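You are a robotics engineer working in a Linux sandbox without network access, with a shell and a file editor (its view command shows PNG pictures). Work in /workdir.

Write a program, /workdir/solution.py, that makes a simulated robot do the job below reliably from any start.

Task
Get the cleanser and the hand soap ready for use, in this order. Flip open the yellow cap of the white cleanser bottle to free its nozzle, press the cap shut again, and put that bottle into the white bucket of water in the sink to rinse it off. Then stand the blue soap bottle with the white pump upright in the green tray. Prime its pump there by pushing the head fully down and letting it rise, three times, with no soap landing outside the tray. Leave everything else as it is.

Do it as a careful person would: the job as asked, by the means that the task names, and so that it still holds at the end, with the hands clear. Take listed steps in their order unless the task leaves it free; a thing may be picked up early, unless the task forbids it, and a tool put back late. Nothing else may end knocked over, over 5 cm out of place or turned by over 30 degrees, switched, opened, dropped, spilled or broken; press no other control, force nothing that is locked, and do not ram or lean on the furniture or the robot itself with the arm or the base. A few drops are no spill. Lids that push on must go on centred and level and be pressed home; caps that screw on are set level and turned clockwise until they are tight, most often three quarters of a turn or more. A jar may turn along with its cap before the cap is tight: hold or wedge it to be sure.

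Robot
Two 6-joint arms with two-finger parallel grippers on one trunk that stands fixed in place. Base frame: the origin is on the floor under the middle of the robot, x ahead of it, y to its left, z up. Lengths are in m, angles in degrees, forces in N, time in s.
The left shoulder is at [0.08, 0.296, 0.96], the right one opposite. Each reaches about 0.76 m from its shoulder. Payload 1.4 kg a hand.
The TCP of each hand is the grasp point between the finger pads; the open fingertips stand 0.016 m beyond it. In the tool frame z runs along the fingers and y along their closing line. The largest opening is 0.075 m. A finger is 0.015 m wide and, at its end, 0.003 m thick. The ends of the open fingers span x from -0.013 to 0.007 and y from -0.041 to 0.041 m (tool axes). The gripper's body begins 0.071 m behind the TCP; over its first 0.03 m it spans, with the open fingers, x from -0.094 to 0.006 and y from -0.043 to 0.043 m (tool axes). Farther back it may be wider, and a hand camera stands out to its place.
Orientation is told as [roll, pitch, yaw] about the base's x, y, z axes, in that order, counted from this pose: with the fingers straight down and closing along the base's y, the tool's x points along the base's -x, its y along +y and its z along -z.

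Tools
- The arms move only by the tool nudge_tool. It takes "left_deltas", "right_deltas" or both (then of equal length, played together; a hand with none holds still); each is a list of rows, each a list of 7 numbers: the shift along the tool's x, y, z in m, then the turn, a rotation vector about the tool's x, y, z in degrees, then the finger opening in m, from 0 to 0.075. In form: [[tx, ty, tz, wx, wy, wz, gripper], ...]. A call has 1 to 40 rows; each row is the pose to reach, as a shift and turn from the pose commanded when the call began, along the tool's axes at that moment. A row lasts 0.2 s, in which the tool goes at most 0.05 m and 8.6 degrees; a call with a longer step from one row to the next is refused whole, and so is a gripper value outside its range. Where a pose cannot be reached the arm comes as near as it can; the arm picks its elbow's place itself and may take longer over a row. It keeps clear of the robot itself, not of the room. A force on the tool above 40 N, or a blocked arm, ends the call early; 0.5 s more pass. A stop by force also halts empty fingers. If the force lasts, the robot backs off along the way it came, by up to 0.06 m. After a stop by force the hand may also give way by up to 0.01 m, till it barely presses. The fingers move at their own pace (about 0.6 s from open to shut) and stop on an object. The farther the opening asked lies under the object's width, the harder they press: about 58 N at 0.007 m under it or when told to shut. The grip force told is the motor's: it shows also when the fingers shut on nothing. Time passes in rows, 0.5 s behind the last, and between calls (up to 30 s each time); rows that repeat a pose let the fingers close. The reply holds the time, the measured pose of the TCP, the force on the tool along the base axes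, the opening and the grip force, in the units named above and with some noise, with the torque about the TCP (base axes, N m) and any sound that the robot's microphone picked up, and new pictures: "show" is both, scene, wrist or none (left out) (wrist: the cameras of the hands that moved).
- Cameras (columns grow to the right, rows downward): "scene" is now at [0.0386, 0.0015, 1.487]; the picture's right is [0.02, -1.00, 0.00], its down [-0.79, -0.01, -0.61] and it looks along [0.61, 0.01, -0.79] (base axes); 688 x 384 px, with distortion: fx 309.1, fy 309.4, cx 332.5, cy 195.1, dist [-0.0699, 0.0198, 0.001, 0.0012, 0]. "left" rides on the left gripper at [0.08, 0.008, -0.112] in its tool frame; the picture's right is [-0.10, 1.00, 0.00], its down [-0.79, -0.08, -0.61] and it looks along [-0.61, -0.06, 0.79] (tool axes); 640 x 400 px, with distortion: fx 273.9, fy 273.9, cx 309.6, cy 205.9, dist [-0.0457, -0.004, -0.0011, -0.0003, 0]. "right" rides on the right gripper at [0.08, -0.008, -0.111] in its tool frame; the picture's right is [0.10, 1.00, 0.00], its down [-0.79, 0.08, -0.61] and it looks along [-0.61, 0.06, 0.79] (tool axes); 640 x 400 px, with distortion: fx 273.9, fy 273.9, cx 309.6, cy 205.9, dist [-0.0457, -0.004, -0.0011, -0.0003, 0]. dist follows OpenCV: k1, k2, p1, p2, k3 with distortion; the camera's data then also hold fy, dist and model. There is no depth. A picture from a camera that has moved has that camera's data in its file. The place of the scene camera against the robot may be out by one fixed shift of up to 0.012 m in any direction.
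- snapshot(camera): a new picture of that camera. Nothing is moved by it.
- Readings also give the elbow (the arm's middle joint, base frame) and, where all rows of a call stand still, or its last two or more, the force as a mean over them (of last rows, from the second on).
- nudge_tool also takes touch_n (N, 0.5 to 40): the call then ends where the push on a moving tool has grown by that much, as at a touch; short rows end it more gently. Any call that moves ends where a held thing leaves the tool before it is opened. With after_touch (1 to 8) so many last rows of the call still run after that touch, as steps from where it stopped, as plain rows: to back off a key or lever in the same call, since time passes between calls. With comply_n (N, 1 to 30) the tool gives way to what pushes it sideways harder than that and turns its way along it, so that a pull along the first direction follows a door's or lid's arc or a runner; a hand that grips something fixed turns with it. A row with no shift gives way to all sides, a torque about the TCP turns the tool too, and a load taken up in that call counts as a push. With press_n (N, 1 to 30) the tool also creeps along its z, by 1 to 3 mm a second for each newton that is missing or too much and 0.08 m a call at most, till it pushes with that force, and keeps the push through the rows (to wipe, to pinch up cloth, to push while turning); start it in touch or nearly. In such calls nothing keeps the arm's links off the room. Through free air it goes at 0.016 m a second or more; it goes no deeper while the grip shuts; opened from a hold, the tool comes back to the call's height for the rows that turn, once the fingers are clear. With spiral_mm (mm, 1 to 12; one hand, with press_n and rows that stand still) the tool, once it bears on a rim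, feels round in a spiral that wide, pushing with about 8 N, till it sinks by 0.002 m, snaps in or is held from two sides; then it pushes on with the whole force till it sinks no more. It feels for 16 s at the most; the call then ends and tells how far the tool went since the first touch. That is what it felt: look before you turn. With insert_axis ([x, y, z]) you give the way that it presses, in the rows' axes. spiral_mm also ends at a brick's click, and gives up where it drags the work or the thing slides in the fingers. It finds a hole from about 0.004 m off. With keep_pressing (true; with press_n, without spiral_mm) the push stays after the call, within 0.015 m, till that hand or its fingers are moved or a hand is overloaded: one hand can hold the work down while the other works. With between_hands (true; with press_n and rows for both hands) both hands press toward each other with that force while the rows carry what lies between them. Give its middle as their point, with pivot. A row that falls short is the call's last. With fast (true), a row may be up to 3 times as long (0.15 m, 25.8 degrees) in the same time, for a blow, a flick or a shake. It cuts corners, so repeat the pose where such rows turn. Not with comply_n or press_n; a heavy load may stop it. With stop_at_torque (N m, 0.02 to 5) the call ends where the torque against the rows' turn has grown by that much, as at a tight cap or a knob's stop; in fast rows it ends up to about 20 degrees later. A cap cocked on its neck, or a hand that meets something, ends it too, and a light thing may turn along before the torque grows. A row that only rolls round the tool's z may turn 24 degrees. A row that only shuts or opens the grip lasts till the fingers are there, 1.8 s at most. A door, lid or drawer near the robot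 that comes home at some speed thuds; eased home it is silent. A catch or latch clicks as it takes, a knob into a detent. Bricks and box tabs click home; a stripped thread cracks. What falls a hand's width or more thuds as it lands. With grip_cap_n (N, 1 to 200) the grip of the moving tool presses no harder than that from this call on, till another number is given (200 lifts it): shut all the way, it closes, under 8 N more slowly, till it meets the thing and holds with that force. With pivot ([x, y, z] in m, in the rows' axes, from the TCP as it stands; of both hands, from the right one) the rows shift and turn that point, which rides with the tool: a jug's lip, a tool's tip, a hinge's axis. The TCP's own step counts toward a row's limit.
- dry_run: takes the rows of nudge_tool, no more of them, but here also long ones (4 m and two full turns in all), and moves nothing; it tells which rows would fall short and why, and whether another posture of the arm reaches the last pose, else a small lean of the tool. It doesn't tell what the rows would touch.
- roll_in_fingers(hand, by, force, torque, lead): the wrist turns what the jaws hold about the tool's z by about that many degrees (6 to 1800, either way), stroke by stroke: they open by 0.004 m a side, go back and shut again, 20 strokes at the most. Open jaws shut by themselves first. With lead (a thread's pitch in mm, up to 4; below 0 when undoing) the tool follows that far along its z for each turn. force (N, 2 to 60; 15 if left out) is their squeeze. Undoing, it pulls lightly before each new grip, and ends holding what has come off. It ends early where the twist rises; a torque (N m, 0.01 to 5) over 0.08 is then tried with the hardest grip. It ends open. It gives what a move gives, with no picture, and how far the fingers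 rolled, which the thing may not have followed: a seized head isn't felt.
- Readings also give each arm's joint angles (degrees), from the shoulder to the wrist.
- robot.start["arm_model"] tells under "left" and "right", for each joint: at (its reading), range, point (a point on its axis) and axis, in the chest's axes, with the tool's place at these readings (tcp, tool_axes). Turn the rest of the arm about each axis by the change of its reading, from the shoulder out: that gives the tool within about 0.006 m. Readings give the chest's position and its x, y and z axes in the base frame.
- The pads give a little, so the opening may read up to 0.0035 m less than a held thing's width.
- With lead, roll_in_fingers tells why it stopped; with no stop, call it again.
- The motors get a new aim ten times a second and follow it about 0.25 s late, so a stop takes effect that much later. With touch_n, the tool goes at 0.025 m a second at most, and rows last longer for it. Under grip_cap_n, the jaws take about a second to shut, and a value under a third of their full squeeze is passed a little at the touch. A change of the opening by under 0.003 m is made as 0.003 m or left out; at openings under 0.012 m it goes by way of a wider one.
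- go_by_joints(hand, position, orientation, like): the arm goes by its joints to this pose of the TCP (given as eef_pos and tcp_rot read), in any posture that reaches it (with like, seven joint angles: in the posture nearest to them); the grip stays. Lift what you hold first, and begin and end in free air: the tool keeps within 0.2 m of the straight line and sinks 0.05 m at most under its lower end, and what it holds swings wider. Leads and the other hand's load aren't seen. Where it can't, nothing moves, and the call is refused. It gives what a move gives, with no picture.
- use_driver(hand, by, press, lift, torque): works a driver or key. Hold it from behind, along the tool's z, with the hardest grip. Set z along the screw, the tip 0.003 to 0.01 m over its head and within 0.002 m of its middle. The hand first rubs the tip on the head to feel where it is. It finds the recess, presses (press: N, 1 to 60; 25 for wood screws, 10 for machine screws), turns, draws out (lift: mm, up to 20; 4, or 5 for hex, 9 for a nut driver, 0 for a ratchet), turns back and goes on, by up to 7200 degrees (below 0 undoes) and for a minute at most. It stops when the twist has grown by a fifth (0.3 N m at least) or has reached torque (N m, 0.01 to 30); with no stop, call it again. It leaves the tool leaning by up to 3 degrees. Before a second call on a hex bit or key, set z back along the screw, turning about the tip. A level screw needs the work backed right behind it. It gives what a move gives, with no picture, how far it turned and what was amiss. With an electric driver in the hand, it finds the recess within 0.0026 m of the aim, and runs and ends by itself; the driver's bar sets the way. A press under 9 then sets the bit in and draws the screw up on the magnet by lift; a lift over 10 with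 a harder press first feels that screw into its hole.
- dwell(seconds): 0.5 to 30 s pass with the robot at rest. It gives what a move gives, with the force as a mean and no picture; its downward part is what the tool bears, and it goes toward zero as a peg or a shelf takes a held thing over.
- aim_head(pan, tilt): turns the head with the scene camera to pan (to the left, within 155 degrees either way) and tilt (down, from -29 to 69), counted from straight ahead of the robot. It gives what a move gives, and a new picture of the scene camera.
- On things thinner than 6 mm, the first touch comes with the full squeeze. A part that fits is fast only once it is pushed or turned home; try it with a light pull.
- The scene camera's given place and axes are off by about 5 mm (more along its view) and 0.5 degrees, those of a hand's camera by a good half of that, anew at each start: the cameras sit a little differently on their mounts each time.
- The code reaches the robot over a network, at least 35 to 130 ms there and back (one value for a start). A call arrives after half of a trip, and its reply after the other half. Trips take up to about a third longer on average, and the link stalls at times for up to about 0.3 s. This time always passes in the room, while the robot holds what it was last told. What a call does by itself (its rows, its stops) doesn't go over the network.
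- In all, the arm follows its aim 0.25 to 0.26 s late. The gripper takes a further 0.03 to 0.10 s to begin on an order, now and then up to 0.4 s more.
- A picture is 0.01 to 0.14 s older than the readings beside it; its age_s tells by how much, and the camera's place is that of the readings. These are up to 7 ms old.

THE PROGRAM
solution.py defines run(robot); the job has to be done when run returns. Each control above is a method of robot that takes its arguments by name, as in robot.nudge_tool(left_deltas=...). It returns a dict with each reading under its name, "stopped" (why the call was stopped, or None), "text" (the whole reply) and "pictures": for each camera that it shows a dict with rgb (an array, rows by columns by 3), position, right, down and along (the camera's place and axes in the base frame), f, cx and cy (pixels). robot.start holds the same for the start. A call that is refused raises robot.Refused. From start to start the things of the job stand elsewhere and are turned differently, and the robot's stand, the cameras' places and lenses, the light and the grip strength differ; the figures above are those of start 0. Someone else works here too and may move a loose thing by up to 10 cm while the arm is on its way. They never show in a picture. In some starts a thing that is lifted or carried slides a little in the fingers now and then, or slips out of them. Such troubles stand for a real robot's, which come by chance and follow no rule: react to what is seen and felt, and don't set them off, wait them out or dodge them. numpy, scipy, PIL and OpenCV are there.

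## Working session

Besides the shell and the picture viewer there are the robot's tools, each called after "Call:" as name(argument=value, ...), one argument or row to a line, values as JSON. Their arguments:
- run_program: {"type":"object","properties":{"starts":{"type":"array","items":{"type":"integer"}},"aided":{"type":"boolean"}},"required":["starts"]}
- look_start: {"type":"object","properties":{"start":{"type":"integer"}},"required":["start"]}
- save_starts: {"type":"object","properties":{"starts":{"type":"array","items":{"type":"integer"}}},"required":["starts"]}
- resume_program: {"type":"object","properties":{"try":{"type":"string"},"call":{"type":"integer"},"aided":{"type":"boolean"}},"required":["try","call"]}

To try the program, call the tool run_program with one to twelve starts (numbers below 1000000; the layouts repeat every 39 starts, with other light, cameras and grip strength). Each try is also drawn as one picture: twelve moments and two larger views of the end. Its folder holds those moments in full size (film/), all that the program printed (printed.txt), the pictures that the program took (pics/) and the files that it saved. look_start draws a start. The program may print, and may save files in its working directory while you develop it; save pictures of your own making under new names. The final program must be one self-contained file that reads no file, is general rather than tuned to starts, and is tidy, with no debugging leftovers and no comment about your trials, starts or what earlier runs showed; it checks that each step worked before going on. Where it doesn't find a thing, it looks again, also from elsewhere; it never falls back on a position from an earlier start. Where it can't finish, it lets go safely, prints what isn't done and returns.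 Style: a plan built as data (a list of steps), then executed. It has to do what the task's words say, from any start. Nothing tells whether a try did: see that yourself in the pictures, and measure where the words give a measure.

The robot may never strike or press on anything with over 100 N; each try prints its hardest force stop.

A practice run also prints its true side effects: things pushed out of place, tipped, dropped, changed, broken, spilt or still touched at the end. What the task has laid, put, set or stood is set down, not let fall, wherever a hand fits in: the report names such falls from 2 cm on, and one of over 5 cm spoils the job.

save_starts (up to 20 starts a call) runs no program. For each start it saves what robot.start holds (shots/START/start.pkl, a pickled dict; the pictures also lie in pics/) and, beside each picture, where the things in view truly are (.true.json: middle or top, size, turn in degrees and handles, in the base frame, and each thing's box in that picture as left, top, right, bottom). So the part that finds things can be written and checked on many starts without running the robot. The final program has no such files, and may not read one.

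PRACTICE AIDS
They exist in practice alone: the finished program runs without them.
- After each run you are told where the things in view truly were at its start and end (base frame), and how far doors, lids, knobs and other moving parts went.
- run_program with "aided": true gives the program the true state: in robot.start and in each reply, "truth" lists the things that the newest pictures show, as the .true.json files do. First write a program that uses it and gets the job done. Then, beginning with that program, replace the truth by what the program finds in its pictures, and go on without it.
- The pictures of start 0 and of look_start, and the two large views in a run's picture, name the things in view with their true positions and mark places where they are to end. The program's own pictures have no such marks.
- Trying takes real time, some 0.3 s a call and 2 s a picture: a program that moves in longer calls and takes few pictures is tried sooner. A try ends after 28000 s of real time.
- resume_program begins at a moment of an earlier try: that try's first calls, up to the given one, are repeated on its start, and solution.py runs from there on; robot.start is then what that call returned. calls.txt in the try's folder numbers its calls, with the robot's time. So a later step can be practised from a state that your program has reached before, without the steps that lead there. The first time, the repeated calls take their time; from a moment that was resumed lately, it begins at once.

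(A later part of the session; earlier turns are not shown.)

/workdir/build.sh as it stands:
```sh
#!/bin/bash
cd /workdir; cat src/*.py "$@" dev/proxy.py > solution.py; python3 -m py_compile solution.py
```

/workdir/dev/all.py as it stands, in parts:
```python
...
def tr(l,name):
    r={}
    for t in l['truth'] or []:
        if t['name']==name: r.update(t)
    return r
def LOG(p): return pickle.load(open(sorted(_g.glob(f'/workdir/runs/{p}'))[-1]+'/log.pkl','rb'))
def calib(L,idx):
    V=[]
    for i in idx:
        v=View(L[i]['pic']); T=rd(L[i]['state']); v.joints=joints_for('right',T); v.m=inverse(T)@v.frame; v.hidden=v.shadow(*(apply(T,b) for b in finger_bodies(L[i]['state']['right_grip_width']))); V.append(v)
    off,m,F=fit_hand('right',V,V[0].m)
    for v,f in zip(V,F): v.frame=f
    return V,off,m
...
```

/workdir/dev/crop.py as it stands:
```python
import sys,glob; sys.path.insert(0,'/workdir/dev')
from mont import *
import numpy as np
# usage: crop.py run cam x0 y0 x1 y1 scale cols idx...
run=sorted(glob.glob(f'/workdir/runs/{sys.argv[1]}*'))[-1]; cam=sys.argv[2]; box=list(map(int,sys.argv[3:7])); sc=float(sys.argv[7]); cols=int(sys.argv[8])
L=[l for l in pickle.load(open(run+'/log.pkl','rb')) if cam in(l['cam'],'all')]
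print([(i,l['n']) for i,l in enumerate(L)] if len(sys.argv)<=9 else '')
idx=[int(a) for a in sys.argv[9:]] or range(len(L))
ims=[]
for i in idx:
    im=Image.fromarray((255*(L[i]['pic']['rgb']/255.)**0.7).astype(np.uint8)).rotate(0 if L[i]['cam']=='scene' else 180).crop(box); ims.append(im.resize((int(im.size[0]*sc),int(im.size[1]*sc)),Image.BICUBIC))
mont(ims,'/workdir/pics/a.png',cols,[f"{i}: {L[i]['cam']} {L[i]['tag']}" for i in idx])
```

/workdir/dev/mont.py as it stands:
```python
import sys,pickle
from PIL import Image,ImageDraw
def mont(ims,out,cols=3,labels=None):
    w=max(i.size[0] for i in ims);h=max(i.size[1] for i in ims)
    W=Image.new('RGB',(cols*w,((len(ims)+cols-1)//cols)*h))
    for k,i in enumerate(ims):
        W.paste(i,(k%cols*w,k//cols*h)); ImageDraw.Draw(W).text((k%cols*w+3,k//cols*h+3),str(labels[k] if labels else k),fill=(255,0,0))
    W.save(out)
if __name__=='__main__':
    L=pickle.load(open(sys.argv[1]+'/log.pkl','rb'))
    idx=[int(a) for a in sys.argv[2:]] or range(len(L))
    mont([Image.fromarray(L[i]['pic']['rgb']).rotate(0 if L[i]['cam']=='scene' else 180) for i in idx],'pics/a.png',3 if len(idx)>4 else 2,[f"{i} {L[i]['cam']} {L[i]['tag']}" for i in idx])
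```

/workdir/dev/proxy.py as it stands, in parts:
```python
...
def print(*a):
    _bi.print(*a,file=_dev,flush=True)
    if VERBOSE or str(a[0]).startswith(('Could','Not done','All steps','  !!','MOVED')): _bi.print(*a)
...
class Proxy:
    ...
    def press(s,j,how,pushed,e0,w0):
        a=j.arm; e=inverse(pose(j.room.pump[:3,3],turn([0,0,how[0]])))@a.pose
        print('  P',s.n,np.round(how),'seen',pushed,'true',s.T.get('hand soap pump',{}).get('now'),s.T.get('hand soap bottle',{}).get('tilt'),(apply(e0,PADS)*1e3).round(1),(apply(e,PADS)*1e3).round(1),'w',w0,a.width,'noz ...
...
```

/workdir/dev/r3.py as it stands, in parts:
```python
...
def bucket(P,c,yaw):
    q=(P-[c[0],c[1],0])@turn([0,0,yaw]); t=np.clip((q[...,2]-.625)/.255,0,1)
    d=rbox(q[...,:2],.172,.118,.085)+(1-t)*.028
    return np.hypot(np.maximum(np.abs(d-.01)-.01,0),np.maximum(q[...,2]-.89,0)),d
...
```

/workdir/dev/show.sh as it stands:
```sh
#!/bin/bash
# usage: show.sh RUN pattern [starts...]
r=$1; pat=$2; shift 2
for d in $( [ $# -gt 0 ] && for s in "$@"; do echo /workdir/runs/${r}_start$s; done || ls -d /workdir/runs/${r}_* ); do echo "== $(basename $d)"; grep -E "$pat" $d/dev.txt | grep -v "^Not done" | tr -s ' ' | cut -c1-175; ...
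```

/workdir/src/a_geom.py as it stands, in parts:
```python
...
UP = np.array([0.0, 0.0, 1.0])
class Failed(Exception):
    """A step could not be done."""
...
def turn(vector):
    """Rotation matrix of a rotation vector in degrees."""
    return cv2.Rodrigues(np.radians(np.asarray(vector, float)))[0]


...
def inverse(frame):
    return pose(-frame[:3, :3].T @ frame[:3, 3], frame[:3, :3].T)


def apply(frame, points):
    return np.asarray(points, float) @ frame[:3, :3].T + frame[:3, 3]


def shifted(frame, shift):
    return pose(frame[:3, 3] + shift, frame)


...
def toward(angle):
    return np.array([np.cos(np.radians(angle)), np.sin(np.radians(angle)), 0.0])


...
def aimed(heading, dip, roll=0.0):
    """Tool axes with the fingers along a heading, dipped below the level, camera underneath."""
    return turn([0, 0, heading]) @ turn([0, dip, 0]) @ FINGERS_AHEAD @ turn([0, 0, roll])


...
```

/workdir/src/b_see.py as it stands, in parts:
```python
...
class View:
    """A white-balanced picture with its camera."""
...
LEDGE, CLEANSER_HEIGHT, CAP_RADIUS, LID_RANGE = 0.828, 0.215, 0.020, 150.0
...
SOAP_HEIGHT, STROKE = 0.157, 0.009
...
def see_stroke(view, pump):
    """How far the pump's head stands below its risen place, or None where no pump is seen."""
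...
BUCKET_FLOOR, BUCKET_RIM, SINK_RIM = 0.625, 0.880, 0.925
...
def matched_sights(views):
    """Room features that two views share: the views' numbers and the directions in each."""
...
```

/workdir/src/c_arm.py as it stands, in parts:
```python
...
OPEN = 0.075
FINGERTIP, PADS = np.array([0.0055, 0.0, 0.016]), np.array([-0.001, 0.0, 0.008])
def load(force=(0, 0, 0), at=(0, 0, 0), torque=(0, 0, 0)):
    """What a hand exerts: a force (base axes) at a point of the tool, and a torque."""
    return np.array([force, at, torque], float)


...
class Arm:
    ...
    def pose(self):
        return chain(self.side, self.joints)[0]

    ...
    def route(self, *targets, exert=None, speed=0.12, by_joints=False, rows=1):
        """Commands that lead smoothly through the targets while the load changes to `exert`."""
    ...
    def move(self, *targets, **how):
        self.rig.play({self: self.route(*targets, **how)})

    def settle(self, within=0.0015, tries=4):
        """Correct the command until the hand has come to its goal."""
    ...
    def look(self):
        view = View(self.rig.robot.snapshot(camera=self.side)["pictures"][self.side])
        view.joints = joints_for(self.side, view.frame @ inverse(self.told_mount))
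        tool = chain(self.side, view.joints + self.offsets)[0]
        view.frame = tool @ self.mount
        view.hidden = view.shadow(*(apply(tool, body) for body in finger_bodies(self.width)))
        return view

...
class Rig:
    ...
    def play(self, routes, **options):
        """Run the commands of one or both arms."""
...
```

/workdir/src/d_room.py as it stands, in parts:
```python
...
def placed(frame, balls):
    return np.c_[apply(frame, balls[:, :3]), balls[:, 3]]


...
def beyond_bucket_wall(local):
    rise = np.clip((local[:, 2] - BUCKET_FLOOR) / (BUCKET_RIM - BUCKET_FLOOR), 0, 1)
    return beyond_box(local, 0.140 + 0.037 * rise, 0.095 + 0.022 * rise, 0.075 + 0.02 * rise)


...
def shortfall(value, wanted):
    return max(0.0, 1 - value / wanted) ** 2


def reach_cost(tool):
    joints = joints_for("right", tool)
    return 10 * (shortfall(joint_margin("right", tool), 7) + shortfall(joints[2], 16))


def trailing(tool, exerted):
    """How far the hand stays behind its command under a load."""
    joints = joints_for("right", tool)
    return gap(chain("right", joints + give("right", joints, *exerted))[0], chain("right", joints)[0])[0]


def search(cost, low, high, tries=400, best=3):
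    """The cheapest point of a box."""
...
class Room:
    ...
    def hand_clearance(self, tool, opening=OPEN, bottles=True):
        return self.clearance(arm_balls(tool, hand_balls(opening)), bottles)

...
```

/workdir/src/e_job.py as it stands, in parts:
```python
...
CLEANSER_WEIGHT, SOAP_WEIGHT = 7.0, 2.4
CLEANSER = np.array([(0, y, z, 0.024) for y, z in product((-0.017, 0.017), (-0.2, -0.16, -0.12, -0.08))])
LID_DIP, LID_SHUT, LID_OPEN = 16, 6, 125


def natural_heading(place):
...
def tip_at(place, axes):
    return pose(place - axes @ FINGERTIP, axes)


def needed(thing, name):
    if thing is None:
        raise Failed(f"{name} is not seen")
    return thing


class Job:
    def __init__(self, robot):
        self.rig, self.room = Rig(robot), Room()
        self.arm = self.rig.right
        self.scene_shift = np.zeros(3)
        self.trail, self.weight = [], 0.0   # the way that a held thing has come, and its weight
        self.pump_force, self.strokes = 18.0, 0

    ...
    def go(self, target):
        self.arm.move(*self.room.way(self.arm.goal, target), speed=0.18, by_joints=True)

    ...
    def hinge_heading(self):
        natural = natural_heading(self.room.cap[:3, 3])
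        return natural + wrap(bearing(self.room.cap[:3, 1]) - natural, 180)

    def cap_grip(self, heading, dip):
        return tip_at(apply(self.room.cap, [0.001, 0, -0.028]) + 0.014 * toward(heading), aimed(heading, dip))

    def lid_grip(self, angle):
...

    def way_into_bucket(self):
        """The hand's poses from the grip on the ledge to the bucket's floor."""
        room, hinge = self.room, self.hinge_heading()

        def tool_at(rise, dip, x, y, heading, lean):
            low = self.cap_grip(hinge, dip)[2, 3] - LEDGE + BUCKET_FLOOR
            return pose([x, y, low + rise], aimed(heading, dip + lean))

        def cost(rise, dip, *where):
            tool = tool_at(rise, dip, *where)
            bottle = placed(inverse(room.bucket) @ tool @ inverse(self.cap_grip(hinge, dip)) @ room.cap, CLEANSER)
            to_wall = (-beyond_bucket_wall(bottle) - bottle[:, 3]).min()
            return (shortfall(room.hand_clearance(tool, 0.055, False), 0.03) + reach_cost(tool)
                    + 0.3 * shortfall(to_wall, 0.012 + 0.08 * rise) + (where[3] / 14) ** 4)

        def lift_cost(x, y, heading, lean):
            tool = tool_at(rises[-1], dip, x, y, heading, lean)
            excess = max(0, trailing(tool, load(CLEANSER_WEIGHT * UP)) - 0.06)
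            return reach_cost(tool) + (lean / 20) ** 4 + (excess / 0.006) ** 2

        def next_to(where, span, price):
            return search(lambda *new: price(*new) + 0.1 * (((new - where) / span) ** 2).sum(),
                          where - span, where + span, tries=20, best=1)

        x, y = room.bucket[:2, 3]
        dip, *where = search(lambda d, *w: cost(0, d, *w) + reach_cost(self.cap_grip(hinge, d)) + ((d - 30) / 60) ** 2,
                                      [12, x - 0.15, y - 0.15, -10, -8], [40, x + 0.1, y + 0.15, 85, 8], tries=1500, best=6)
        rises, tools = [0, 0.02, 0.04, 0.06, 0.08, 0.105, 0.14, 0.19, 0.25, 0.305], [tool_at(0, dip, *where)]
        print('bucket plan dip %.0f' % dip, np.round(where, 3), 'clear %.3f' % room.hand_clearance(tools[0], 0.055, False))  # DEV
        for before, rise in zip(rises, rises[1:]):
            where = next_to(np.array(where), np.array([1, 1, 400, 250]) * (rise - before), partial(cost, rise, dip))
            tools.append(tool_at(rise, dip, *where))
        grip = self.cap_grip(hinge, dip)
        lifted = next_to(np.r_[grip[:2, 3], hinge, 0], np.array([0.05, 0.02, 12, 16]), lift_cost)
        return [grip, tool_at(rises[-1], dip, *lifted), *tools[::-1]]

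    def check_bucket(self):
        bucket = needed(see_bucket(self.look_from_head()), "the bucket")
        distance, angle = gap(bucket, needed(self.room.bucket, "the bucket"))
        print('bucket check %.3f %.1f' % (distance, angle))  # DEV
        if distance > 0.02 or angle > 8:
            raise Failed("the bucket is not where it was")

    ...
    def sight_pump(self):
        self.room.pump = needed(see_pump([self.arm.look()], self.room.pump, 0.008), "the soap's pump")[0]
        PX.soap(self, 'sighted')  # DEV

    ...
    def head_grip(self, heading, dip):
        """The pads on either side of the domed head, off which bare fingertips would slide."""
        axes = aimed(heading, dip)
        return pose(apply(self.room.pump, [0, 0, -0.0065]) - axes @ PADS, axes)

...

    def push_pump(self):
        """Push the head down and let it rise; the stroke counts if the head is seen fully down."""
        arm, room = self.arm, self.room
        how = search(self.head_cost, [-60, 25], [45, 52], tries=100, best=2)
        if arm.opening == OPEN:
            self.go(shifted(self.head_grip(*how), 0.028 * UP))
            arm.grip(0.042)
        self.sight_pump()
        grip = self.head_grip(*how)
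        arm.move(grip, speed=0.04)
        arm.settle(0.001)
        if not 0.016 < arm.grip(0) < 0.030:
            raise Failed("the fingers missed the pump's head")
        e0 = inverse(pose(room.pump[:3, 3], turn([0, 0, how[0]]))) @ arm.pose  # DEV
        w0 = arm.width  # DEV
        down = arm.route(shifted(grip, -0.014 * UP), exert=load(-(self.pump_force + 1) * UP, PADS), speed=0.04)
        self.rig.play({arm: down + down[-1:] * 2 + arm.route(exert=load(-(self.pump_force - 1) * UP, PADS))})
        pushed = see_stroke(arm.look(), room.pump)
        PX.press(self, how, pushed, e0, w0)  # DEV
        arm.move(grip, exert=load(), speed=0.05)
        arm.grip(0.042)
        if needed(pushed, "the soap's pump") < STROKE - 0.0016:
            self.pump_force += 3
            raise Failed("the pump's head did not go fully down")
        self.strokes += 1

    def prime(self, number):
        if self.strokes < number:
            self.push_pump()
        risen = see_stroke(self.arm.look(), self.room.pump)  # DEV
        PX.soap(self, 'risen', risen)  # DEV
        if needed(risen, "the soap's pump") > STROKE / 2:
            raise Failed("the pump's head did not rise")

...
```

View /workdir/pics/a.png

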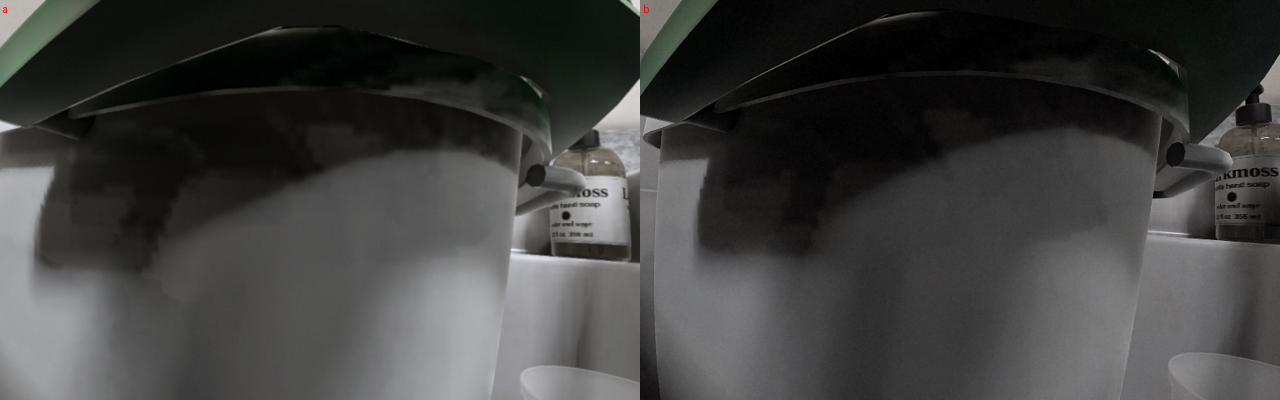

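```bash
cd /workdir && python3 - <<'E'
import sys; sys.path.insert(0,'/workdir/dev')
from all import *
for run in('022_start38','022_start1','021_start2','022_start34'):
    C=pickle.load(open(f'runs/{run}/calls.pkl','rb'))
    for (n,name,kw,s),prev in zip(C[1:],C):
        if name=='nudge_tool' and 'right_deltas' in kw and .019<s['right_grip_width']<.023 and len(kw['right_deltas'])>12:
            print(run,n,np.round(kw['right_deltas'][-1][:6],3),s['right_wrist_force'],prev[3]['right_wrist_force'],s['right_torque'][1],((np.array(s['right_eef_pos'])-prev[3]['right_eef_pos'])*1e3).round(1),bool(s['stopped']))
E
```

```text
022_start38 112 [ 0.124 -0.017  0.033  3.994 22.129 -8.179] [2.0, 0.6, 16.8] [-4.6, -0.7, 0.7] 0.01 [ -1.5   1.4 -16.5] False
022_start38 121 [ 0.124 -0.017  0.032  3.841 22.171 -7.911] [0.2, -0.5, 15.9] [-2.2, 0.2, 0.5] -0.06 [ -1.5   1.5 -15.9] False
022_start38 132 [ 0.127 -0.017  0.035  4.047 22.609 -8.425] [-1.6, 0.1, 5.1] [-0.4, -0.2, -0.3] -0.03 [ 5.3 -0.5 -2.5] True
022_start38 154 [ 0.126 -0.014  0.036  3.425 23.1   -6.612] [-1.7, 0.7, 4.2] [0.4, -0.7, -0.9] -0.52 [ 6.2 -1.4 -2.1] True
022_start1 112 [ 0.109 -0.017  0.034  4.187 20.691 -6.163] [0.8, 0.9, 15.6] [0.1, 0.6, -0.4] -0.09 [ -2.6   0.7 -15.3] False
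022_start1 124 [ 0.11  -0.017  0.033  4.109 20.792 -6.008] [2.1, -0.1, 17.7] [-0.2, 0.3, -0.8] 0.16 [ -3.1   1.4 -15.3] False
022_start1 136 [ 0.112 -0.017  0.035  4.275 21.195 -6.325] [-0.9, 0.3, 16.3] [3.3, -0.6, 2.5] 0.22 [ -2.6   0.5 -15.8] False
021_start2 132 [ 0.116 -0.007  0.036  2.437 22.108 -6.081] [-0.2, -0.3, 15.6] [1.1, -0.4, -0.1] -0.01 [ -3.    0.9 -15.4] False
021_start2 157 [ 0.115 -0.007  0.035  2.391 22.158 -5.989] [-2.3, -0.2, 13.4] [5.7, -0.8, 2.4] -0.08 [ -2.8   1.5 -15.8] False
021_start2 169 [ 0.113 -0.008  0.034  2.422 21.691 -5.625] [-1.3, 0.4, 16.7] [1.1, 0.6, 1.2] -0.02 [ -2.4   0.  -15.5] False
022_start34 109 [ 0.095 -0.011  0.032  2.814 20.671 -2.082] [-0.9, 0.3, 15.6] [2.5, 0.1, 1.2] -0.17 [ -2.4   0.3 -12.6] False
022_start34 119 [ 0.093 -0.011  0.031  2.629 19.9   -2.064] [0.8, -0.5, 17.6] [-0.3, 0.1, -0.4] -0.14 [ -2.3   1.2 -13. ] False
022_start34 131 [ 0.092 -0.011  0.032  2.756 19.963 -1.958] [-2.1, -0.4, 13.6] [3.0, -1.2, 0.4] -0.21 [ -2.7   1.1 -12.7] False
```

```bash
cd /workdir && python3 - <<'E'
p='src/e_job.py'; s=open(p).read()
s=s.replace('''    def cap_grip(self, heading, dip):
        return tip_at(apply(self.room.cap, [0.001, 0, -0.028]) + 0.014 * toward(heading), aimed(heading, dip))
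''','''    def cap_grip(self, heading, dip, beyond=0.014):
        """The fingers across the whole cap, their tips so far beyond its axis."""
        return tip_at(apply(self.room.cap, [0.001, 0, -0.014 - beyond]) + beyond * toward(heading), aimed(heading, dip))
''')
a=s.index('    def way_into_bucket'); b=s.index('    def check_bucket')
s=s[:a]+'''    def way_into_bucket(self):
        """The hand's poses from the grip on the ledge to the bucket's floor."""
        room, hinge = self.room, self.hinge_heading()

        def tool_at(rise, hold, x, y, heading, lean):
            low = self.cap_grip(hinge, *hold)[2, 3] - LEDGE + BUCKET_FLOOR
            return pose([x, y, low + rise], aimed(heading, hold[0] + lean))

        def cost(rise, hold, *where):
            tool = tool_at(rise, hold, *where)
            bottle = placed(inverse(room.bucket) @ tool @ inverse(self.cap_grip(hinge, *hold)) @ room.cap, CLEANSER)
            to_wall = (-beyond_bucket_wall(bottle) - bottle[:, 3]).min()
            return (shortfall(room.hand_clearance(tool, 0.055, False), 0.03) + reach_cost(tool)
                    + 0.3 * shortfall(to_wall, 0.012 + 0.08 * rise) + (where[3] / 14) ** 4)

        def end_cost(dip, beyond, *where):
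            return (cost(0, (dip, beyond), *where) + reach_cost(self.cap_grip(hinge, dip, beyond))
                    + ((dip - 30) / 60) ** 2 + 0.4 * shortfall(beyond, 0.014))

        def lift_cost(x, y, heading, lean):
            tool = tool_at(RISES[-1], hold, x, y, heading, lean)
            excess = max(0, trailing(tool, load(CLEANSER_WEIGHT * UP)) - 0.06)
            return reach_cost(tool) + (lean / 20) ** 4 + (excess / 0.006) ** 2

        def next_to(where, span, price):
            return search(lambda *new: price(*new) + 0.1 * (((new - where) / span) ** 2).sum(),
                          where - span, where + span, tries=20, best=1)

        x, y = room.bucket[:2, 3]
        hold, where = np.split(search(end_cost, [12, 0.007, x - 0.15, y - 0.15, -10, -8],
                                      [42, 0.014, x + 0.1, y + 0.15, 85, 8], tries=1500, best=6), [2])
        tools = [tool_at(0, hold, *where)]
        print('bucket plan', np.round(hold, 3), np.round(where, 3), 'clear %.3f' % room.hand_clearance(tools[0], 0.055, False))  # DEV
        for before, rise in zip(RISES, RISES[1:]):
            where = next_to(where, np.array([1, 1, 400, 250]) * (rise - before), partial(cost, rise, hold))
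            tools.append(tool_at(rise, hold, *where))
        grip = self.cap_grip(hinge, *hold)
        lifted = next_to(np.r_[grip[:2, 3], hinge, 0], np.array([0.05, 0.02, 12, 16]), lift_cost)
        return [grip, tool_at(RISES[-1], hold, *lifted), *tools[::-1]]

'''+s[b:]
s=s.replace("LID_DIP, LID_SHUT, LID_OPEN = 16, 6, 125\n","LID_DIP, LID_SHUT, LID_OPEN = 16, 6, 125\nRISES = [0, 0.02, 0.04, 0.06, 0.08, 0.105, 0.14, 0.19, 0.25, 0.305]   # of the cleanser over the bucket's floor\n")
a=s.index('    def push_pump'); b=s.index('    def prime')
s=s[:a]+'''    def push_pump(self):
        """Push the head down and let it rise; the stroke counts if the head is seen down or blocks the arm."""
        arm, room = self.arm, self.room
        how = search(self.head_cost, [-60, 25], [45, 52], tries=100, best=2)
        if arm.opening == OPEN:
            self.go(shifted(self.head_grip(*how), 0.028 * UP))
            arm.grip(0.042)
        self.sight_pump()
        grip = self.head_grip(*how)
        arm.move(grip, speed=0.04)
        arm.settle(0.001)
        if not 0.016 < arm.grip(0) < 0.030:
            raise Failed("the fingers missed the pump's head")
        e0 = inverse(pose(room.pump[:3, 3], turn([0, 0, how[0]]))) @ arm.pose  # DEV
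        w0 = arm.width  # DEV
        # The push eases for the picture, since an arm that stays far behind its command is stopped.
        holding = min(self.pump_force - 2, 0.1 / trailing(grip, load(-UP, PADS)))
        down = arm.route(shifted(grip, -0.014 * UP), exert=load(-self.pump_force * UP, PADS), speed=0.04)
        try:
            self.rig.play({arm: down + down[-1:] * 2 + arm.route(exert=load(-holding * UP, PADS))})
        except Failed as stop:
            self.strokes += "blocked" in str(stop) and arm.width > 0.016
            raise
        pushed = see_stroke(arm.look(), room.pump)
        PX.press(self, how, pushed, e0, w0)  # DEV
        arm.move(grip, exert=load(), speed=0.05)
        arm.grip(0.042)
        if needed(pushed, "the soap's pump") < 0.7 * STROKE:
            self.pump_force += 3
            raise Failed("the pump's head did not go fully down")
        self.strokes += 1

'''+s[b:]
s=s.replace("self.pump_force, self.strokes = 18.0, 0","self.pump_force, self.strokes = 19.0, 0")
open(p,'w').write(s)
E
./build.sh
```

```text
(no output)
```

Call:
run_program(
  starts=[49,52,57,59,68,75],
  aided=true,
)

```text
start 49: the program ran to its end; ended at 306 s after 177 calls; force stops 0; side effects: none; picture: runs/023_start49/film.png
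truly, at the start (base frame, m): cream cleanser flip lid middle [0.647, -0.259, 1.038], turned to -0.0 degrees (shut 0.0, open 150.0); cream cleanser middle [0.647, -0.259, 0.931], turned -139.0 degrees; bucket middle [0.703, 0.029, 0.751], turned -84.0 degrees; hand soap bottle middle [0.756, -0.249, 0.894], turned 172.0 degrees; hand soap pump middle [0.759, -0.248, 0.976], slid to -0.0 (shut 0.0, open 0.009); peg tray middle [0.505, -0.404, 0.934], turned 171.0 degrees
truly, at the end (base frame, m): cream cleanser flip lid middle [0.618, -0.258, 1.038], turned to -0.0 degrees (shut 0.0, open 150.0); cream cleanser middle [0.618, -0.259, 0.931], turned -178.0 degrees; bucket middle [0.702, 0.029, 0.751], turned -84.0 degrees; hand soap bottle middle [0.756, -0.249, 0.894], turned 172.0 degrees; peg tray top [0.505, -0.404, 0.918], turned 171.0 degrees; hand soap pump middle [0.759, -0.248, 0.976], slid to -0.0 (shut 0.0, open 0.009); peg tray middle [0.505, -0.404, 0.934], turned 171.0 degrees; soil level dial middle [0.631, -0.604, 1.024], turned to 76.0 degrees (shut 0.0, open 114.0); wash temperature dial middle [0.631, -0.712, 1.024], turned to 76.0 degrees (shut 0.0, open 114.0); washer lid middle [0.317, -0.861, 0.911], turned to -0.0 degrees (shut 0.0, open 103.0)
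truly, parts that move: cream cleanser flip lid turns from 0 (shut) to 150 (open) degrees: -0 at the start, -0 to 144.5 on the way, -0 at the end; hand soap pump slides from 0 (shut) to 9 (open) mm: -0 at the start, -0 to -0 on the way, -0 at the end; outlet test button slides from 0 (shut) to 2 (open) mm: -0 at the start, -0 to -0 on the way, -0 at the end; outlet reset button slides from 0 (shut) to 2 (open) mm: -0 at the start, -0 to -0 on the way, -0 at the end; soil level dial turns from 0 (shut) to 114 (open) degrees: 76 at the start, 76 to 76 on the way, 76 at the end; bucket handle turns from 0 (shut) to 164 (open) degrees: -0 at the start, -0 to -0 on the way, -0 at the end; wash temperature dial turns from 0 (shut) to 114 (open) degrees: 76 at the start, 76 to 76 on the way, 76 at the end; washer lid turns from 0 (shut) to 103 (open) degrees: -0 at the start, -0 to -0 on the way, -0 at the end
Could not flip the cleanser's cap open: the cleanser is not where it was
Could not put the cleanser into the bucket: the bottle did not reach the bucket's floor
Could not put the cleanser into the bucket: the bottle did not reach the bucket's floor
Not done: put the cleanser into the bucket; find the soap; stand the soap in the tray; make pump stroke 1 of 3; make pump stroke 2 of 3; make pump stroke 3 of 3; take the hands clear

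start 52: the program ran to its end; ended at 297 s after 189 calls; force stops 0; side effects: none; picture: runs/023_start52/film.png
truly, at the start (base frame, m): cream cleanser flip lid middle [0.637, -0.205, 1.038], turned to -0.0 degrees (shut 0.0, open 150.0); cream cleanser middle [0.637, -0.205, 0.931], turned -158.0 degrees; bucket middle [0.632, 0.079, 0.751], turned -1.0 degrees; hand soap bottle middle [0.776, -0.218, 0.894], turned -86.0 degrees; hand soap pump middle [0.774, -0.215, 0.976], slid to -0.0 (shut 0.0, open 0.009); peg tray middle [0.556, -0.36, 0.934], turned 176.0 degrees; tall plastic cup middle [0.665, -0.132, 0.695], turned -90.0 degrees; soil level dial middle [0.581, -0.554, 1.024], turned to 76.0 degrees (shut 0.0, open 114.0)
truly, at the end (base frame, m): cream cleanser flip lid middle [0.634, 0.113, 0.836], turned to -0.0 degrees (shut 0.0, open 150.0); cream cleanser middle [0.634, 0.113, 0.729], turned -149.0 degrees; bucket middle [0.632, 0.079, 0.751], turned -1.0 degrees; hand soap bottle middle [0.548, -0.365, 0.984], turned -35.0 degrees; peg tray top [0.556, -0.36, 0.918], turned 177.0 degrees; hand soap pump middle [0.545, -0.364, 1.066], slid to -0.0 (shut 0.0, open 0.009); soil level dial middle [0.581, -0.554, 1.024], turned to 76.0 degrees (shut 0.0, open 114.0); peg tray middle [0.556, -0.36, 0.934], turned 177.0 degrees; wash temperature dial middle [0.581, -0.662, 1.024], turned to 76.0 degrees (shut 0.0, open 114.0); washer lid middle [0.267, -0.811, 0.911], turned to -0.0 degrees (shut 0.0, open 103.0)
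truly, parts that move: cream cleanser flip lid turns from 0 (shut) to 150 (open) degrees: -0 at the start, -0 to 141 on the way, -0 at the end; hand soap pump slides from 0 (shut) to 9 (open) mm: -0 at the start, -0 to 9 on the way, -0 at the end; soil level dial turns from 0 (shut) to 114 (open) degrees: 76 at the start, 76 to 76 on the way, 76 at the end; outlet test button slides from 0 (shut) to 2 (open) mm: -0 at the start, -0 to -0 on the way, -0 at the end; outlet reset button slides from 0 (shut) to 2 (open) mm: -0 at the start, -0 to -0 on the way, -0 at the end; bucket handle turns from 0 (shut) to 164 (open) degrees: 0 at the start, 0 to 0 on the way, 0 at the end; swivel spout turns from -35 (shut) to 60 (open) degrees: 35.5 at the start, 35.5 to 35.5 on the way, 35.5 at the end; wash temperature dial turns from 0 (shut) to 114 (open) degrees: 76 at the start, 76 to 76 on the way, 76 at the end
  !! 65 stopped in row 6 (right hand): the held thing left the tool; the commanded pose is now the measured one
Could not put the cleanser into the bucket: stopped in row 6 (right hand): the held thing left the tool; the commanded pose is now the measured one
All steps are done.

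start 57: the program ran to its end; ended at 216 s after 133 calls; force stops 0; side effects: none; picture: runs/023_start57/film.png
truly, at the start (base frame, m): cream cleanser flip lid middle [0.653, -0.248, 1.038], turned to -0.0 degrees (shut 0.0, open 150.0); cream cleanser middle [0.653, -0.248, 0.931], turned -1.0 degrees; bucket middle [0.703, 0.029, 0.751], turned -84.0 degrees; hand soap bottle middle [0.748, -0.251, 0.894], turned 99.0 degrees; hand soap pump middle [0.749, -0.254, 0.976], slid to -0.0 (shut 0.0, open 0.009); peg tray middle [0.494, -0.431, 0.934], turned -177.0 degrees; bucket handle middle [0.717, -0.106, 0.886], turned to -0.0 degrees (shut 0.0, open 164.0)
truly, at the end (base frame, m): cream cleanser flip lid middle [0.646, 0.044, 0.836], turned to -0.0 degrees (shut 0.0, open 150.0); cream cleanser middle [0.645, 0.044, 0.729], turned 10.0 degrees; bucket middle [0.703, 0.029, 0.751], turned -84.0 degrees; hand soap bottle middle [0.46, -0.423, 0.984], turned 128.0 degrees; hand soap pump middle [0.463, -0.425, 1.066], slid to -0.0 (shut 0.0, open 0.009); peg tray middle [0.494, -0.431, 0.934], turned -177.0 degrees; soil level dial middle [0.631, -0.604, 1.024], turned to 76.0 degrees (shut 0.0, open 114.0); wash temperature dial middle [0.631, -0.712, 1.024], turned to 76.0 degrees (shut 0.0, open 114.0); washer lid middle [0.317, -0.861, 0.911], turned to -0.0 degrees (shut 0.0, open 103.0)
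truly, parts that move: cream cleanser flip lid turns from 0 (shut) to 150 (open) degrees: -0 at the start, -0 to 139.9 on the way, -0 at the end; hand soap pump slides from 0 (shut) to 9 (open) mm: -0 at the start, -0 to 9 on the way, -0 at the end; bucket handle turns from 0 (shut) to 164 (open) degrees: -0 at the start, -0 to -0 on the way, -0 at the end; soil level dial turns from 0 (shut) to 114 (open) degrees: 76 at the start, 76 to 76 on the way, 76 at the end; wash temperature dial turns from 0 (shut) to 114 (open) degrees: 76 at the start, 76 to 76 on the way, 76 at the end; washer lid turns from 0 (shut) to 103 (open) degrees: -0 at the start, -0 to -0 on the way, -0 at the end; swivel spout turns from -35 (shut) to 60 (open) degrees: 35.5 at the start, 35.5 to 35.5 on the way, 35.5 at the end; cold tap handle turns from 0 (shut) to 80 (open) degrees: 0 at the start, 0 to 0 on the way, 0 at the end
All steps are done.

start 59: the program ran to its end; ended at 227 s after 136 calls; force stops 0; side effects: none; picture: runs/023_start59/film.png
truly, at the start (base frame, m): cream cleanser flip lid middle [0.668, -0.201, 1.038], turned to -0.0 degrees (shut 0.0, open 150.0); cream cleanser middle [0.668, -0.201, 0.931], turned 9.0 degrees; bucket middle [0.703, 0.079, 0.751], turned -84.0 degrees; hand soap bottle middle [0.799, -0.209, 0.894], turned 138.0 degrees; hand soap pump middle [0.802, -0.21, 0.976], slid to -0.0 (shut 0.0, open 0.009); peg tray middle [0.572, -0.362, 0.934], turned 169.0 degrees; soil level dial middle [0.631, -0.554, 1.024], turned to 76.0 degrees (shut 0.0, open 114.0)
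truly, at the end (base frame, m): cream cleanser flip lid middle [0.676, -0.012, 0.836], turned to -0.0 degrees (shut 0.0, open 150.0); cream cleanser middle [0.676, -0.012, 0.729], turned 45.0 degrees; bucket middle [0.699, 0.075, 0.751], turned -84.0 degrees; hand soap bottle middle [0.518, -0.36, 0.984], turned 140.0 degrees; hand soap pump middle [0.52, -0.361, 1.066], slid to -0.0 (shut 0.0, open 0.009); peg tray middle [0.572, -0.362, 0.934], turned 169.0 degrees; soil level dial middle [0.631, -0.554, 1.024], turned to 76.0 degrees (shut 0.0, open 114.0); washer lid middle [0.317, -0.811, 0.911], turned to -0.0 degrees (shut 0.0, open 103.0); wash temperature dial middle [0.631, -0.662, 1.024], turned to 76.0 degrees (shut 0.0, open 114.0)
truly, parts that move: cream cleanser flip lid turns from 0 (shut) to 150 (open) degrees: -0 at the start, -0 to 145.7 on the way, -0 at the end; hand soap pump slides from 0 (shut) to 9 (open) mm: -0 at the start, -0 to 9 on the way, -0 at the end; soil level dial turns from 0 (shut) to 114 (open) degrees: 76 at the start, 76 to 76 on the way, 76 at the end; outlet test button slides from 0 (shut) to 2 (open) mm: -0 at the start, -0 to -0 on the way, -0 at the end; outlet reset button slides from 0 (shut) to 2 (open) mm: -0 at the start, -0 to -0 on the way, -0 at the end; wash temperature dial turns from 0 (shut) to 114 (open) degrees: 76 at the start, 76 to 76 on the way, 76 at the end; bucket handle turns from 0 (shut) to 164 (open) degrees: -0 at the start, -0 to -0 on the way, -0 at the end; washer lid turns from 0 (shut) to 103 (open) degrees: -0 at the start, -0 to -0 on the way, -0 at the end
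All steps are done.

start 68: the program ran to its end; ended at 224 s after 141 calls; force stops 0; side effects: none; picture: runs/023_start68/film.png
truly, at the start (base frame, m): cream cleanser flip lid middle [0.54, -0.263, 1.038], turned to -0.0 degrees (shut 0.0, open 150.0); cream cleanser middle [0.54, -0.263, 0.931], turned 173.0 degrees; bucket middle [0.653, 0.029, 0.751], turned -84.0 degrees; hand soap bottle middle [0.657, -0.272, 0.894], turned -87.0 degrees; hand soap pump middle [0.656, -0.269, 0.976], slid to -0.0 (shut 0.0, open 0.009); peg tray middle [0.588, -0.417, 0.934], turned 4.0 degrees; bucket handle middle [0.667, -0.106, 0.886], turned to -0.0 degrees (shut 0.0, open 164.0); tall plastic cup middle [0.665, -0.182, 0.695], turned -90.0 degrees
truly, at the end (base frame, m): cream cleanser flip lid middle [0.652, 0.059, 0.836], turned to -0.0 degrees (shut 0.0, open 150.0); cream cleanser middle [0.652, 0.059, 0.729], turned -118.0 degrees; bucket middle [0.653, 0.029, 0.751], turned -84.0 degrees; hand soap bottle middle [0.56, -0.414, 0.984], turned -36.0 degrees; hand soap pump middle [0.557, -0.413, 1.066], slid to -0.0 (shut 0.0, open 0.009); soil level dial middle [0.581, -0.604, 1.024], turned to 76.0 degrees (shut 0.0, open 114.0); peg tray middle [0.588, -0.417, 0.934], turned 4.0 degrees; wash temperature dial middle [0.581, -0.712, 1.024], turned to 76.0 degrees (shut 0.0, open 114.0); washer lid middle [0.267, -0.861, 0.911], turned to -0.0 degrees (shut 0.0, open 103.0)
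truly, parts that move: cream cleanser flip lid turns from 0 (shut) to 150 (open) degrees: -0 at the start, -0 to 147.1 on the way, -0 at the end; hand soap pump slides from 0 (shut) to 9 (open) mm: -0 at the start, -0 to 9 on the way, -0 at the end; bucket handle turns from 0 (shut) to 164 (open) degrees: -0 at the start, -0 to -0 on the way, -0 at the end; outlet test button slides from 0 (shut) to 2 (open) mm: -0 at the start, -0 to -0 on the way, -0 at the end; outlet reset button slides from 0 (shut) to 2 (open) mm: -0 at the start, -0 to -0 on the way, -0 at the end; soil level dial turns from 0 (shut) to 114 (open) degrees: 76 at the start, 76 to 76 on the way, 76 at the end; wash temperature dial turns from 0 (shut) to 114 (open) degrees: 76 at the start, 76 to 76 on the way, 76 at the end; washer lid turns from 0 (shut) to 103 (open) degrees: -0 at the start, -0 to -0 on the way, -0 at the end
All steps are done.

start 75: the program ran to its end; ended at 266 s after 167 calls; force stops 0; side effects: none; picture: runs/023_start75/film.png
truly, at the start (base frame, m): cream cleanser flip lid middle [0.607, -0.207, 1.038], turned to -0.0 degrees (shut 0.0, open 150.0); cream cleanser middle [0.607, -0.207, 0.931], turned 64.0 degrees; bucket middle [0.653, 0.079, 0.751], turned -84.0 degrees; hand soap bottle middle [0.752, -0.208, 0.894], turned -2.0 degrees; peg tray top [0.484, -0.363, 0.918], turned -13.0 degrees; hand soap pump middle [0.749, -0.209, 0.976], slid to -0.0 (shut 0.0, open 0.009); peg tray middle [0.484, -0.363, 0.934], turned -13.0 degrees; soil level dial middle [0.581, -0.554, 1.024], turned to 76.0 degrees (shut 0.0, open 114.0); washer lid middle [0.267, -0.811, 0.911], turned to -0.0 degrees (shut 0.0, open 103.0); wash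 temperature dial middle [0.581, -0.662, 1.024], turned to 76.0 degrees (shut 0.0, open 114.0); night light middle [0.664, 0.48, 1.216], turned 0.0 degrees; measuring cup middle [0.727, 0.412, 0.957], turned -63.0 degrees
truly, at the end (base frame, m): cream cleanser flip lid middle [0.606, 0.096, 0.836], turned to -0.0 degrees (shut 0.0, open 150.0); cream cleanser middle [0.606, 0.096, 0.729], turned 15.0 degrees; bucket middle [0.653, 0.079, 0.751], turned -84.0 degrees; hand soap bottle middle [0.483, -0.37, 0.984], turned -25.0 degrees; peg tray top [0.484, -0.363, 0.918], turned -13.0 degrees; hand soap pump middle [0.479, -0.37, 1.066], slid to -0.0 (shut 0.0, open 0.009); peg tray middle [0.484, -0.363, 0.934], turned -13.0 degrees; soil level dial middle [0.581, -0.554, 1.024], turned to 76.0 degrees (shut 0.0, open 114.0); wash temperature dial middle [0.581, -0.662, 1.024], turned to 76.0 degrees (shut 0.0, open 114.0); washer lid middle [0.267, -0.811, 0.911], turned to -0.0 degrees (shut 0.0, open 103.0)
truly, parts that move: cream cleanser flip lid turns from 0 (shut) to 150 (open) degrees: -0 at the start, -0 to 150 on the way, -0 at the end; hand soap pump slides from 0 (shut) to 9 (open) mm: -0 at the start, -0 to 9 on the way, -0 at the end; soil level dial turns from 0 (shut) to 114 (open) degrees: 76 at the start, 76 to 76 on the way, 76 at the end; washer lid turns from 0 (shut) to 103 (open) degrees: -0 at the start, -0 to -0 on the way, -0 at the end; wash temperature dial turns from 0 (shut) to 114 (open) degrees: 76 at the start, 76 to 76 on the way, 76 at the end; washer cycle dial turns from 0 (shut) to 225 (open) degrees: 0 at the start, 0 to 0 on the way, 0 at the end; bucket handle turns from 0 (shut) to 164 (open) degrees: -0 at the start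, -0 to -0 on the way, -0 at the end; swivel spout turns from -35 (shut) to 60 (open) degrees: 35.5 at the start, 35.5 to 35.5 on the way, 35.5 at the end
Could not stand the soap in the tray: the soap's pump is not seen
All steps are done.
```

```bash
cd /workdir; dev/show.sh 023 "^off|Could|bucket plan|lifted|down|~~" 49; grep -B3 "not where" runs/023_start49/dev.txt | cut -c1-150; dev/show.sh 023 "bucket plan|in bucket|~~ .* [^c]" 52 57 59 68 75; grep -B5 -A4 "Could" runs/023_start75/dev.txt | cut -c1-150;  grep -B3 -A2 "Could" runs/023_start52/dev.txt | cut -c1-150
```

```text
== 023_start49
off [-0. 1. -2.4 -5.1 0.4 1.2] mount [ 0. -1.4 -1.9] D [32.2 2.1 -0.5] tab 3 bucket ([-2.0, -0.0], 0.4) tray ([-10.0, -3.0], 0.9) front 0.48
 T 32 lid -0.0 [0.643, -0.26, 0.931] -175.0 1 down at [ 0.678 -0.255 1.025] err [-1.1 1.2 0.8] F -0.1 lag 0.009 w 0.0432 [0.703, 0.029, 0.751]
off [-0. 1. -2.4 -5.1 0.4 1.2] mount [ 0. -1.4 -1.9] D [32.6 1.7 -0. ] tab 3 bucket ([-2.0, 0.0], 0.4) tray ([-11.0, -2.0], 0.9) front 0.479
Could not flip the cleanser's cap open: the cleanser is not where it was
off [-0. 1. -2.4 -5.1 0.4 1.2] mount [ 0. -1.4 -1.9] D [32.4 1.8 -0.3] tab 3 bucket ([-2.0, 0.0], 0.4) tray ([-10.0, -2.0], 0.9) front 0.48
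 ~~ 100 click
bucket plan [37.803 0.011] [ 0.703 -0.065 36.129 -3.45 ] clear 0.000
 T 110 lid -0.0 [0.605, -0.265, 1.028] -165.0 4 lifted at [ 0.634 -0.264 1.116] err [ 5.4 -1.3 -17.6] F 9.0 lag 0.073 w 0.0421 [0.703, 0.029, 0.751]
 T 112 lid -0.0 [0.667, -0.065, 0.756] -147.0 4 down at [ 0.707 -0.056 0.87 ] err [ 3.7 8.4 41.4] F -2.0 lag 0.044 w 0.0421 [0.703, 0.029, 0.751]
Could not put the cleanser into the bucket: the bottle did not reach the bucket's floor
off [-0. 1. -2.4 -5.1 0.4 1.2] mount [ 0. -1.4 -1.9] D [32.1 1.3 -0.6] tab 3 bucket ([-5.0, -0.0], 1.0) tray ([-10.0, -2.0], 0.9) front 0.48
bucket plan [30.399 0.009] [ 0.683 0.038 7.21 -1.782] clear 0.002
 T 166 lid 0.1 [0.587, -0.261, 1.053] -177.0 3 lifted at [ 0.618 -0.257 1.13 ] err [ 1.5 -0. -4.4] F 6.4 lag 0.059 w 0.0426 [0.702, 0.029, 0.751]
 T 168 lid 0.2 [0.652, 0.028, 0.755] -176.0 3 down at [0.691 0.04 0.86 ] err [ 7.8 2.3 30.7] F -1.3 lag 0.041 w 0.0426 [0.703, 0.029, 0.751]
Could not put the cleanser into the bucket: the bottle did not reach the bucket's floor
  T 32 lid -0.0 [0.643, -0.26, 0.931] -175.0 1 down at [ 0.678 -0.255  1.025] err [-1.1  1.2  0.8] F -0.1 lag 0.009 w 0.0432 [0.703, 0.029, 0.751]
off [-0.   1.  -2.4 -5.1  0.4  1.2] mount [ 0.  -1.4 -1.9] D [32.6  1.7 -0. ] tab 3 bucket ([-2.0, 0.0], 0.4) tray ([-11.0, -2.0], 0.9) front 0.479
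  T 43 lid -0.0 [0.642, -0.26, 0.931] -175.0 0 seen 2.4 [14.2  3.7 20.9] err [ -4.3  -0.3 -13.9] 0.075 [0.2]
Could not flip the cleanser's cap open: the cleanser is not where it was
== 023_start52
bucket plan [30.066 0.014] [ 0.635 0.123 36.496 0.764] clear 0.027
bucket plan [30.497 0.014] [ 0.644 0.107 31.812 0.911] clear 0.028
 T 116 lid -0.0 [0.637, 0.113, 0.73] -149.0 2 in bucket at [0.645 0.11 0.827] err [0.6 2.8 2. ] F -0.2 lag 0.014 w 0.0422 [0.632, 0.079, 0.751]
== 023_start57
bucket plan [34.006 0.01 ] [0.653 0.047 8.171 1.37 ] clear 0.013
 T 67 lid -0.0 [0.649, 0.045, 0.73] 10.0 2 in bucket at [0.653 0.048 0.834] err [0.2 0.5 3.9] F -1.4 lag 0.013 w 0.0424 [0.703, 0.029, 0.751]
== 023_start59
bucket plan [38.237 0.01 ] [ 0.674 -0.019 40.19 -2.484] clear 0.002
 T 69 lid -0.0 [0.673, -0.011, 0.744] 47.0 4 in bucket at [ 0.676 -0.011 0.842] err [ 1.3 7.8 11.2] F -0.9 lag 0.018 w 0.0417 [0.702, 0.079, 0.751]
== 023_start68
bucket plan [29.615 0.014] [ 0.642 0.07 66.974 -1.369] clear 0.031
 T 68 lid -0.0 [0.652, 0.058, 0.729] -118.0 0 in bucket at [0.643 0.07 0.827] err [0.8 0.2 1.6] F -1.2 lag 0.008 w 0.0419 [0.653, 0.029, 0.751]
== 023_start75
bucket plan [31.858 0.01 ] [ 0.621 0.104 6.573 -0.828] clear 0.009
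 T 85 lid -0.0 [0.606, 0.097, 0.729] 15.0 0 in bucket at [0.622 0.103 0.834] err [ 0.2 -0.5 3.7] F -1.1 lag 0.013 w 0.0428 [0.653, 0.079, 0.751]
  T 85 lid -0.0 [0.606, 0.097, 0.729] 15.0 0 in bucket at [0.622 0.103 0.834] err [ 0.2 -0.5  3.7] F -1.1 lag 0.013 w 0.0428 [0.653, 0.079, 0.751]
  tray 92 [-4. -6.] 1
  S 92 from head err [-4.5 -1.8 -0.2] nozzle 163 [0.752, -0.208, 0.894] 0 []
  S 98 placed rough [-8. 12.] err [3.  4.7 1.1] nozzle 3 [0.752, -0.208, 0.894] 0 [0.23, 0.44, 0.49]
collar grip 1 20 cost 0.00 clear 0.015 nozzle -161
Could not stand the soap in the tray: the soap's pump is not seen
  tray 105 [-4. -6.] 1
  S 105 from head err [-4.5 -1.8 -0.2] nozzle 163 [0.752, -0.208, 0.894] 0 [0.2]
  S 111 placed rough [-8.  9.] err [3.4 4.6 0.8] nozzle 3 [0.752, -0.208, 0.894] 0 [0.2, 0.46, 0.45]
collar grip 1 21 cost 0.00 clear 0.014 nozzle -161
bucket check 0.018 3.5
bucket plan [30.066  0.014] [ 0.635  0.123 36.496  0.764] clear 0.027
  !! 65 stopped in row 6 (right hand): the held thing left the tool; the commanded pose is now the measured one
Could not put the cleanser into the bucket: stopped in row 6 (right hand): the held thing left the tool; the commanded pose is now the measured one
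off [-0.   0.5 -1.2  0.3 -1.3 -1.5] mount [-2.7 -3.1  0.2] D [ 4.  -7.  -0.1] tab 0 bucket ([0.0, 1.0], 1.8) tray ([14.0, -8.0], -0.3) front 0.45
bucket check 0.019 0.6
```

```bash
cd /workdir && cat > dev/t3.py <<'E'
import sys; sys.path.insert(0,'/workdir/dev')
from all import *
run=sys.argv[1]
L=LOG(run); R=[k for k,l in enumerate(L) if l['cam']=='right']
c=np.array(tr(L[R[9]],'cream cleanser flip lid')['centre'])+[0,0,.005]
for n in(7,10):
    V1,off,m=calib(L,R[:n])
    print(off,(m-V1[0].m)[:3,3]*1e3,[None if t is None else ((t-c)*1e3).round().tolist() for t in map(see_cap,V1)])
    f,s,a,b=matched_sights(V1)
    import collections; print(len(f),dict(collections.Counter(f'{i}{j}' for i,j in zip(f,s))))
for v,i in zip(V1,R): v.frame=View(L[i]['pic']).frame
print([None if t is None else ((t-c)*1e3).round().tolist() for t in map(see_cap,V1)])
E
python3 dev/t3.py 023_start49; python3 dev/crop.py 023_start49 right 0 0 640 400 0.5 4 0 1 2 3 4 5 6 7 8 9 10 14
```

```text
[ 0.     0.882 -1.015 -6.371  0.506  1.278] [ 0.596 -0.603 -3.21 ] [[33.0, 4.0, -6.0], [34.0, 4.0, -6.0], [29.0, 3.0, -4.0], [34.0, 4.0, -6.0], [34.0, 3.0, -6.0], None, None]
882 {'01': 30, '02': 57, '03': 73, '04': 23, '05': 41, '06': 62, '12': 50, '13': 39, '14': 33, '15': 22, '16': 57, '23': 53, '24': 29, '25': 17, '26': 43, '34': 37, '35': 29, '36': 39, '45': 15, '46': 54, '56': 79}
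[-0.     1.072 -1.283 -6.259  0.395  1.185] [ 1.12  -1.705 -1.144] [[35.0, 3.0, -7.0], [36.0, 3.0, -7.0], [31.0, 2.0, -5.0], [36.0, 3.0, -7.0], [35.0, 3.0, -7.0], None, None, [33.0, 2.0, -7.0], [35.0, 2.0, -7.0], [36.0, 3.0, -7.0]]
1980 {'01': 30, '02': 57, '03': 73, '04': 23, '05': 41, '06': 62, '07': 60, '08': 28, '09': 48, '12': 50, '13': 39, '14': 33, '15': 22, '16': 57, '17': 31, '18': 31, '19': 45, '23': 53, '24': 29, '25': 17, '26': 43, '27': 46, '28': 42, '29': 75, '34': 37, '35': 29, '36': 39, '37': 73, '38': 47, '39': 41, '45': 15, '46': 54, '47': 26, '48': 68, '49': 28, '56': 79, '57': 30, '58': 38, '59': 37, '67': 62, '68': 43, '69': 44, '78': 48, '79': 56, '89': 51}
[None, None, None, None, None, None, None, None, None, None]
```

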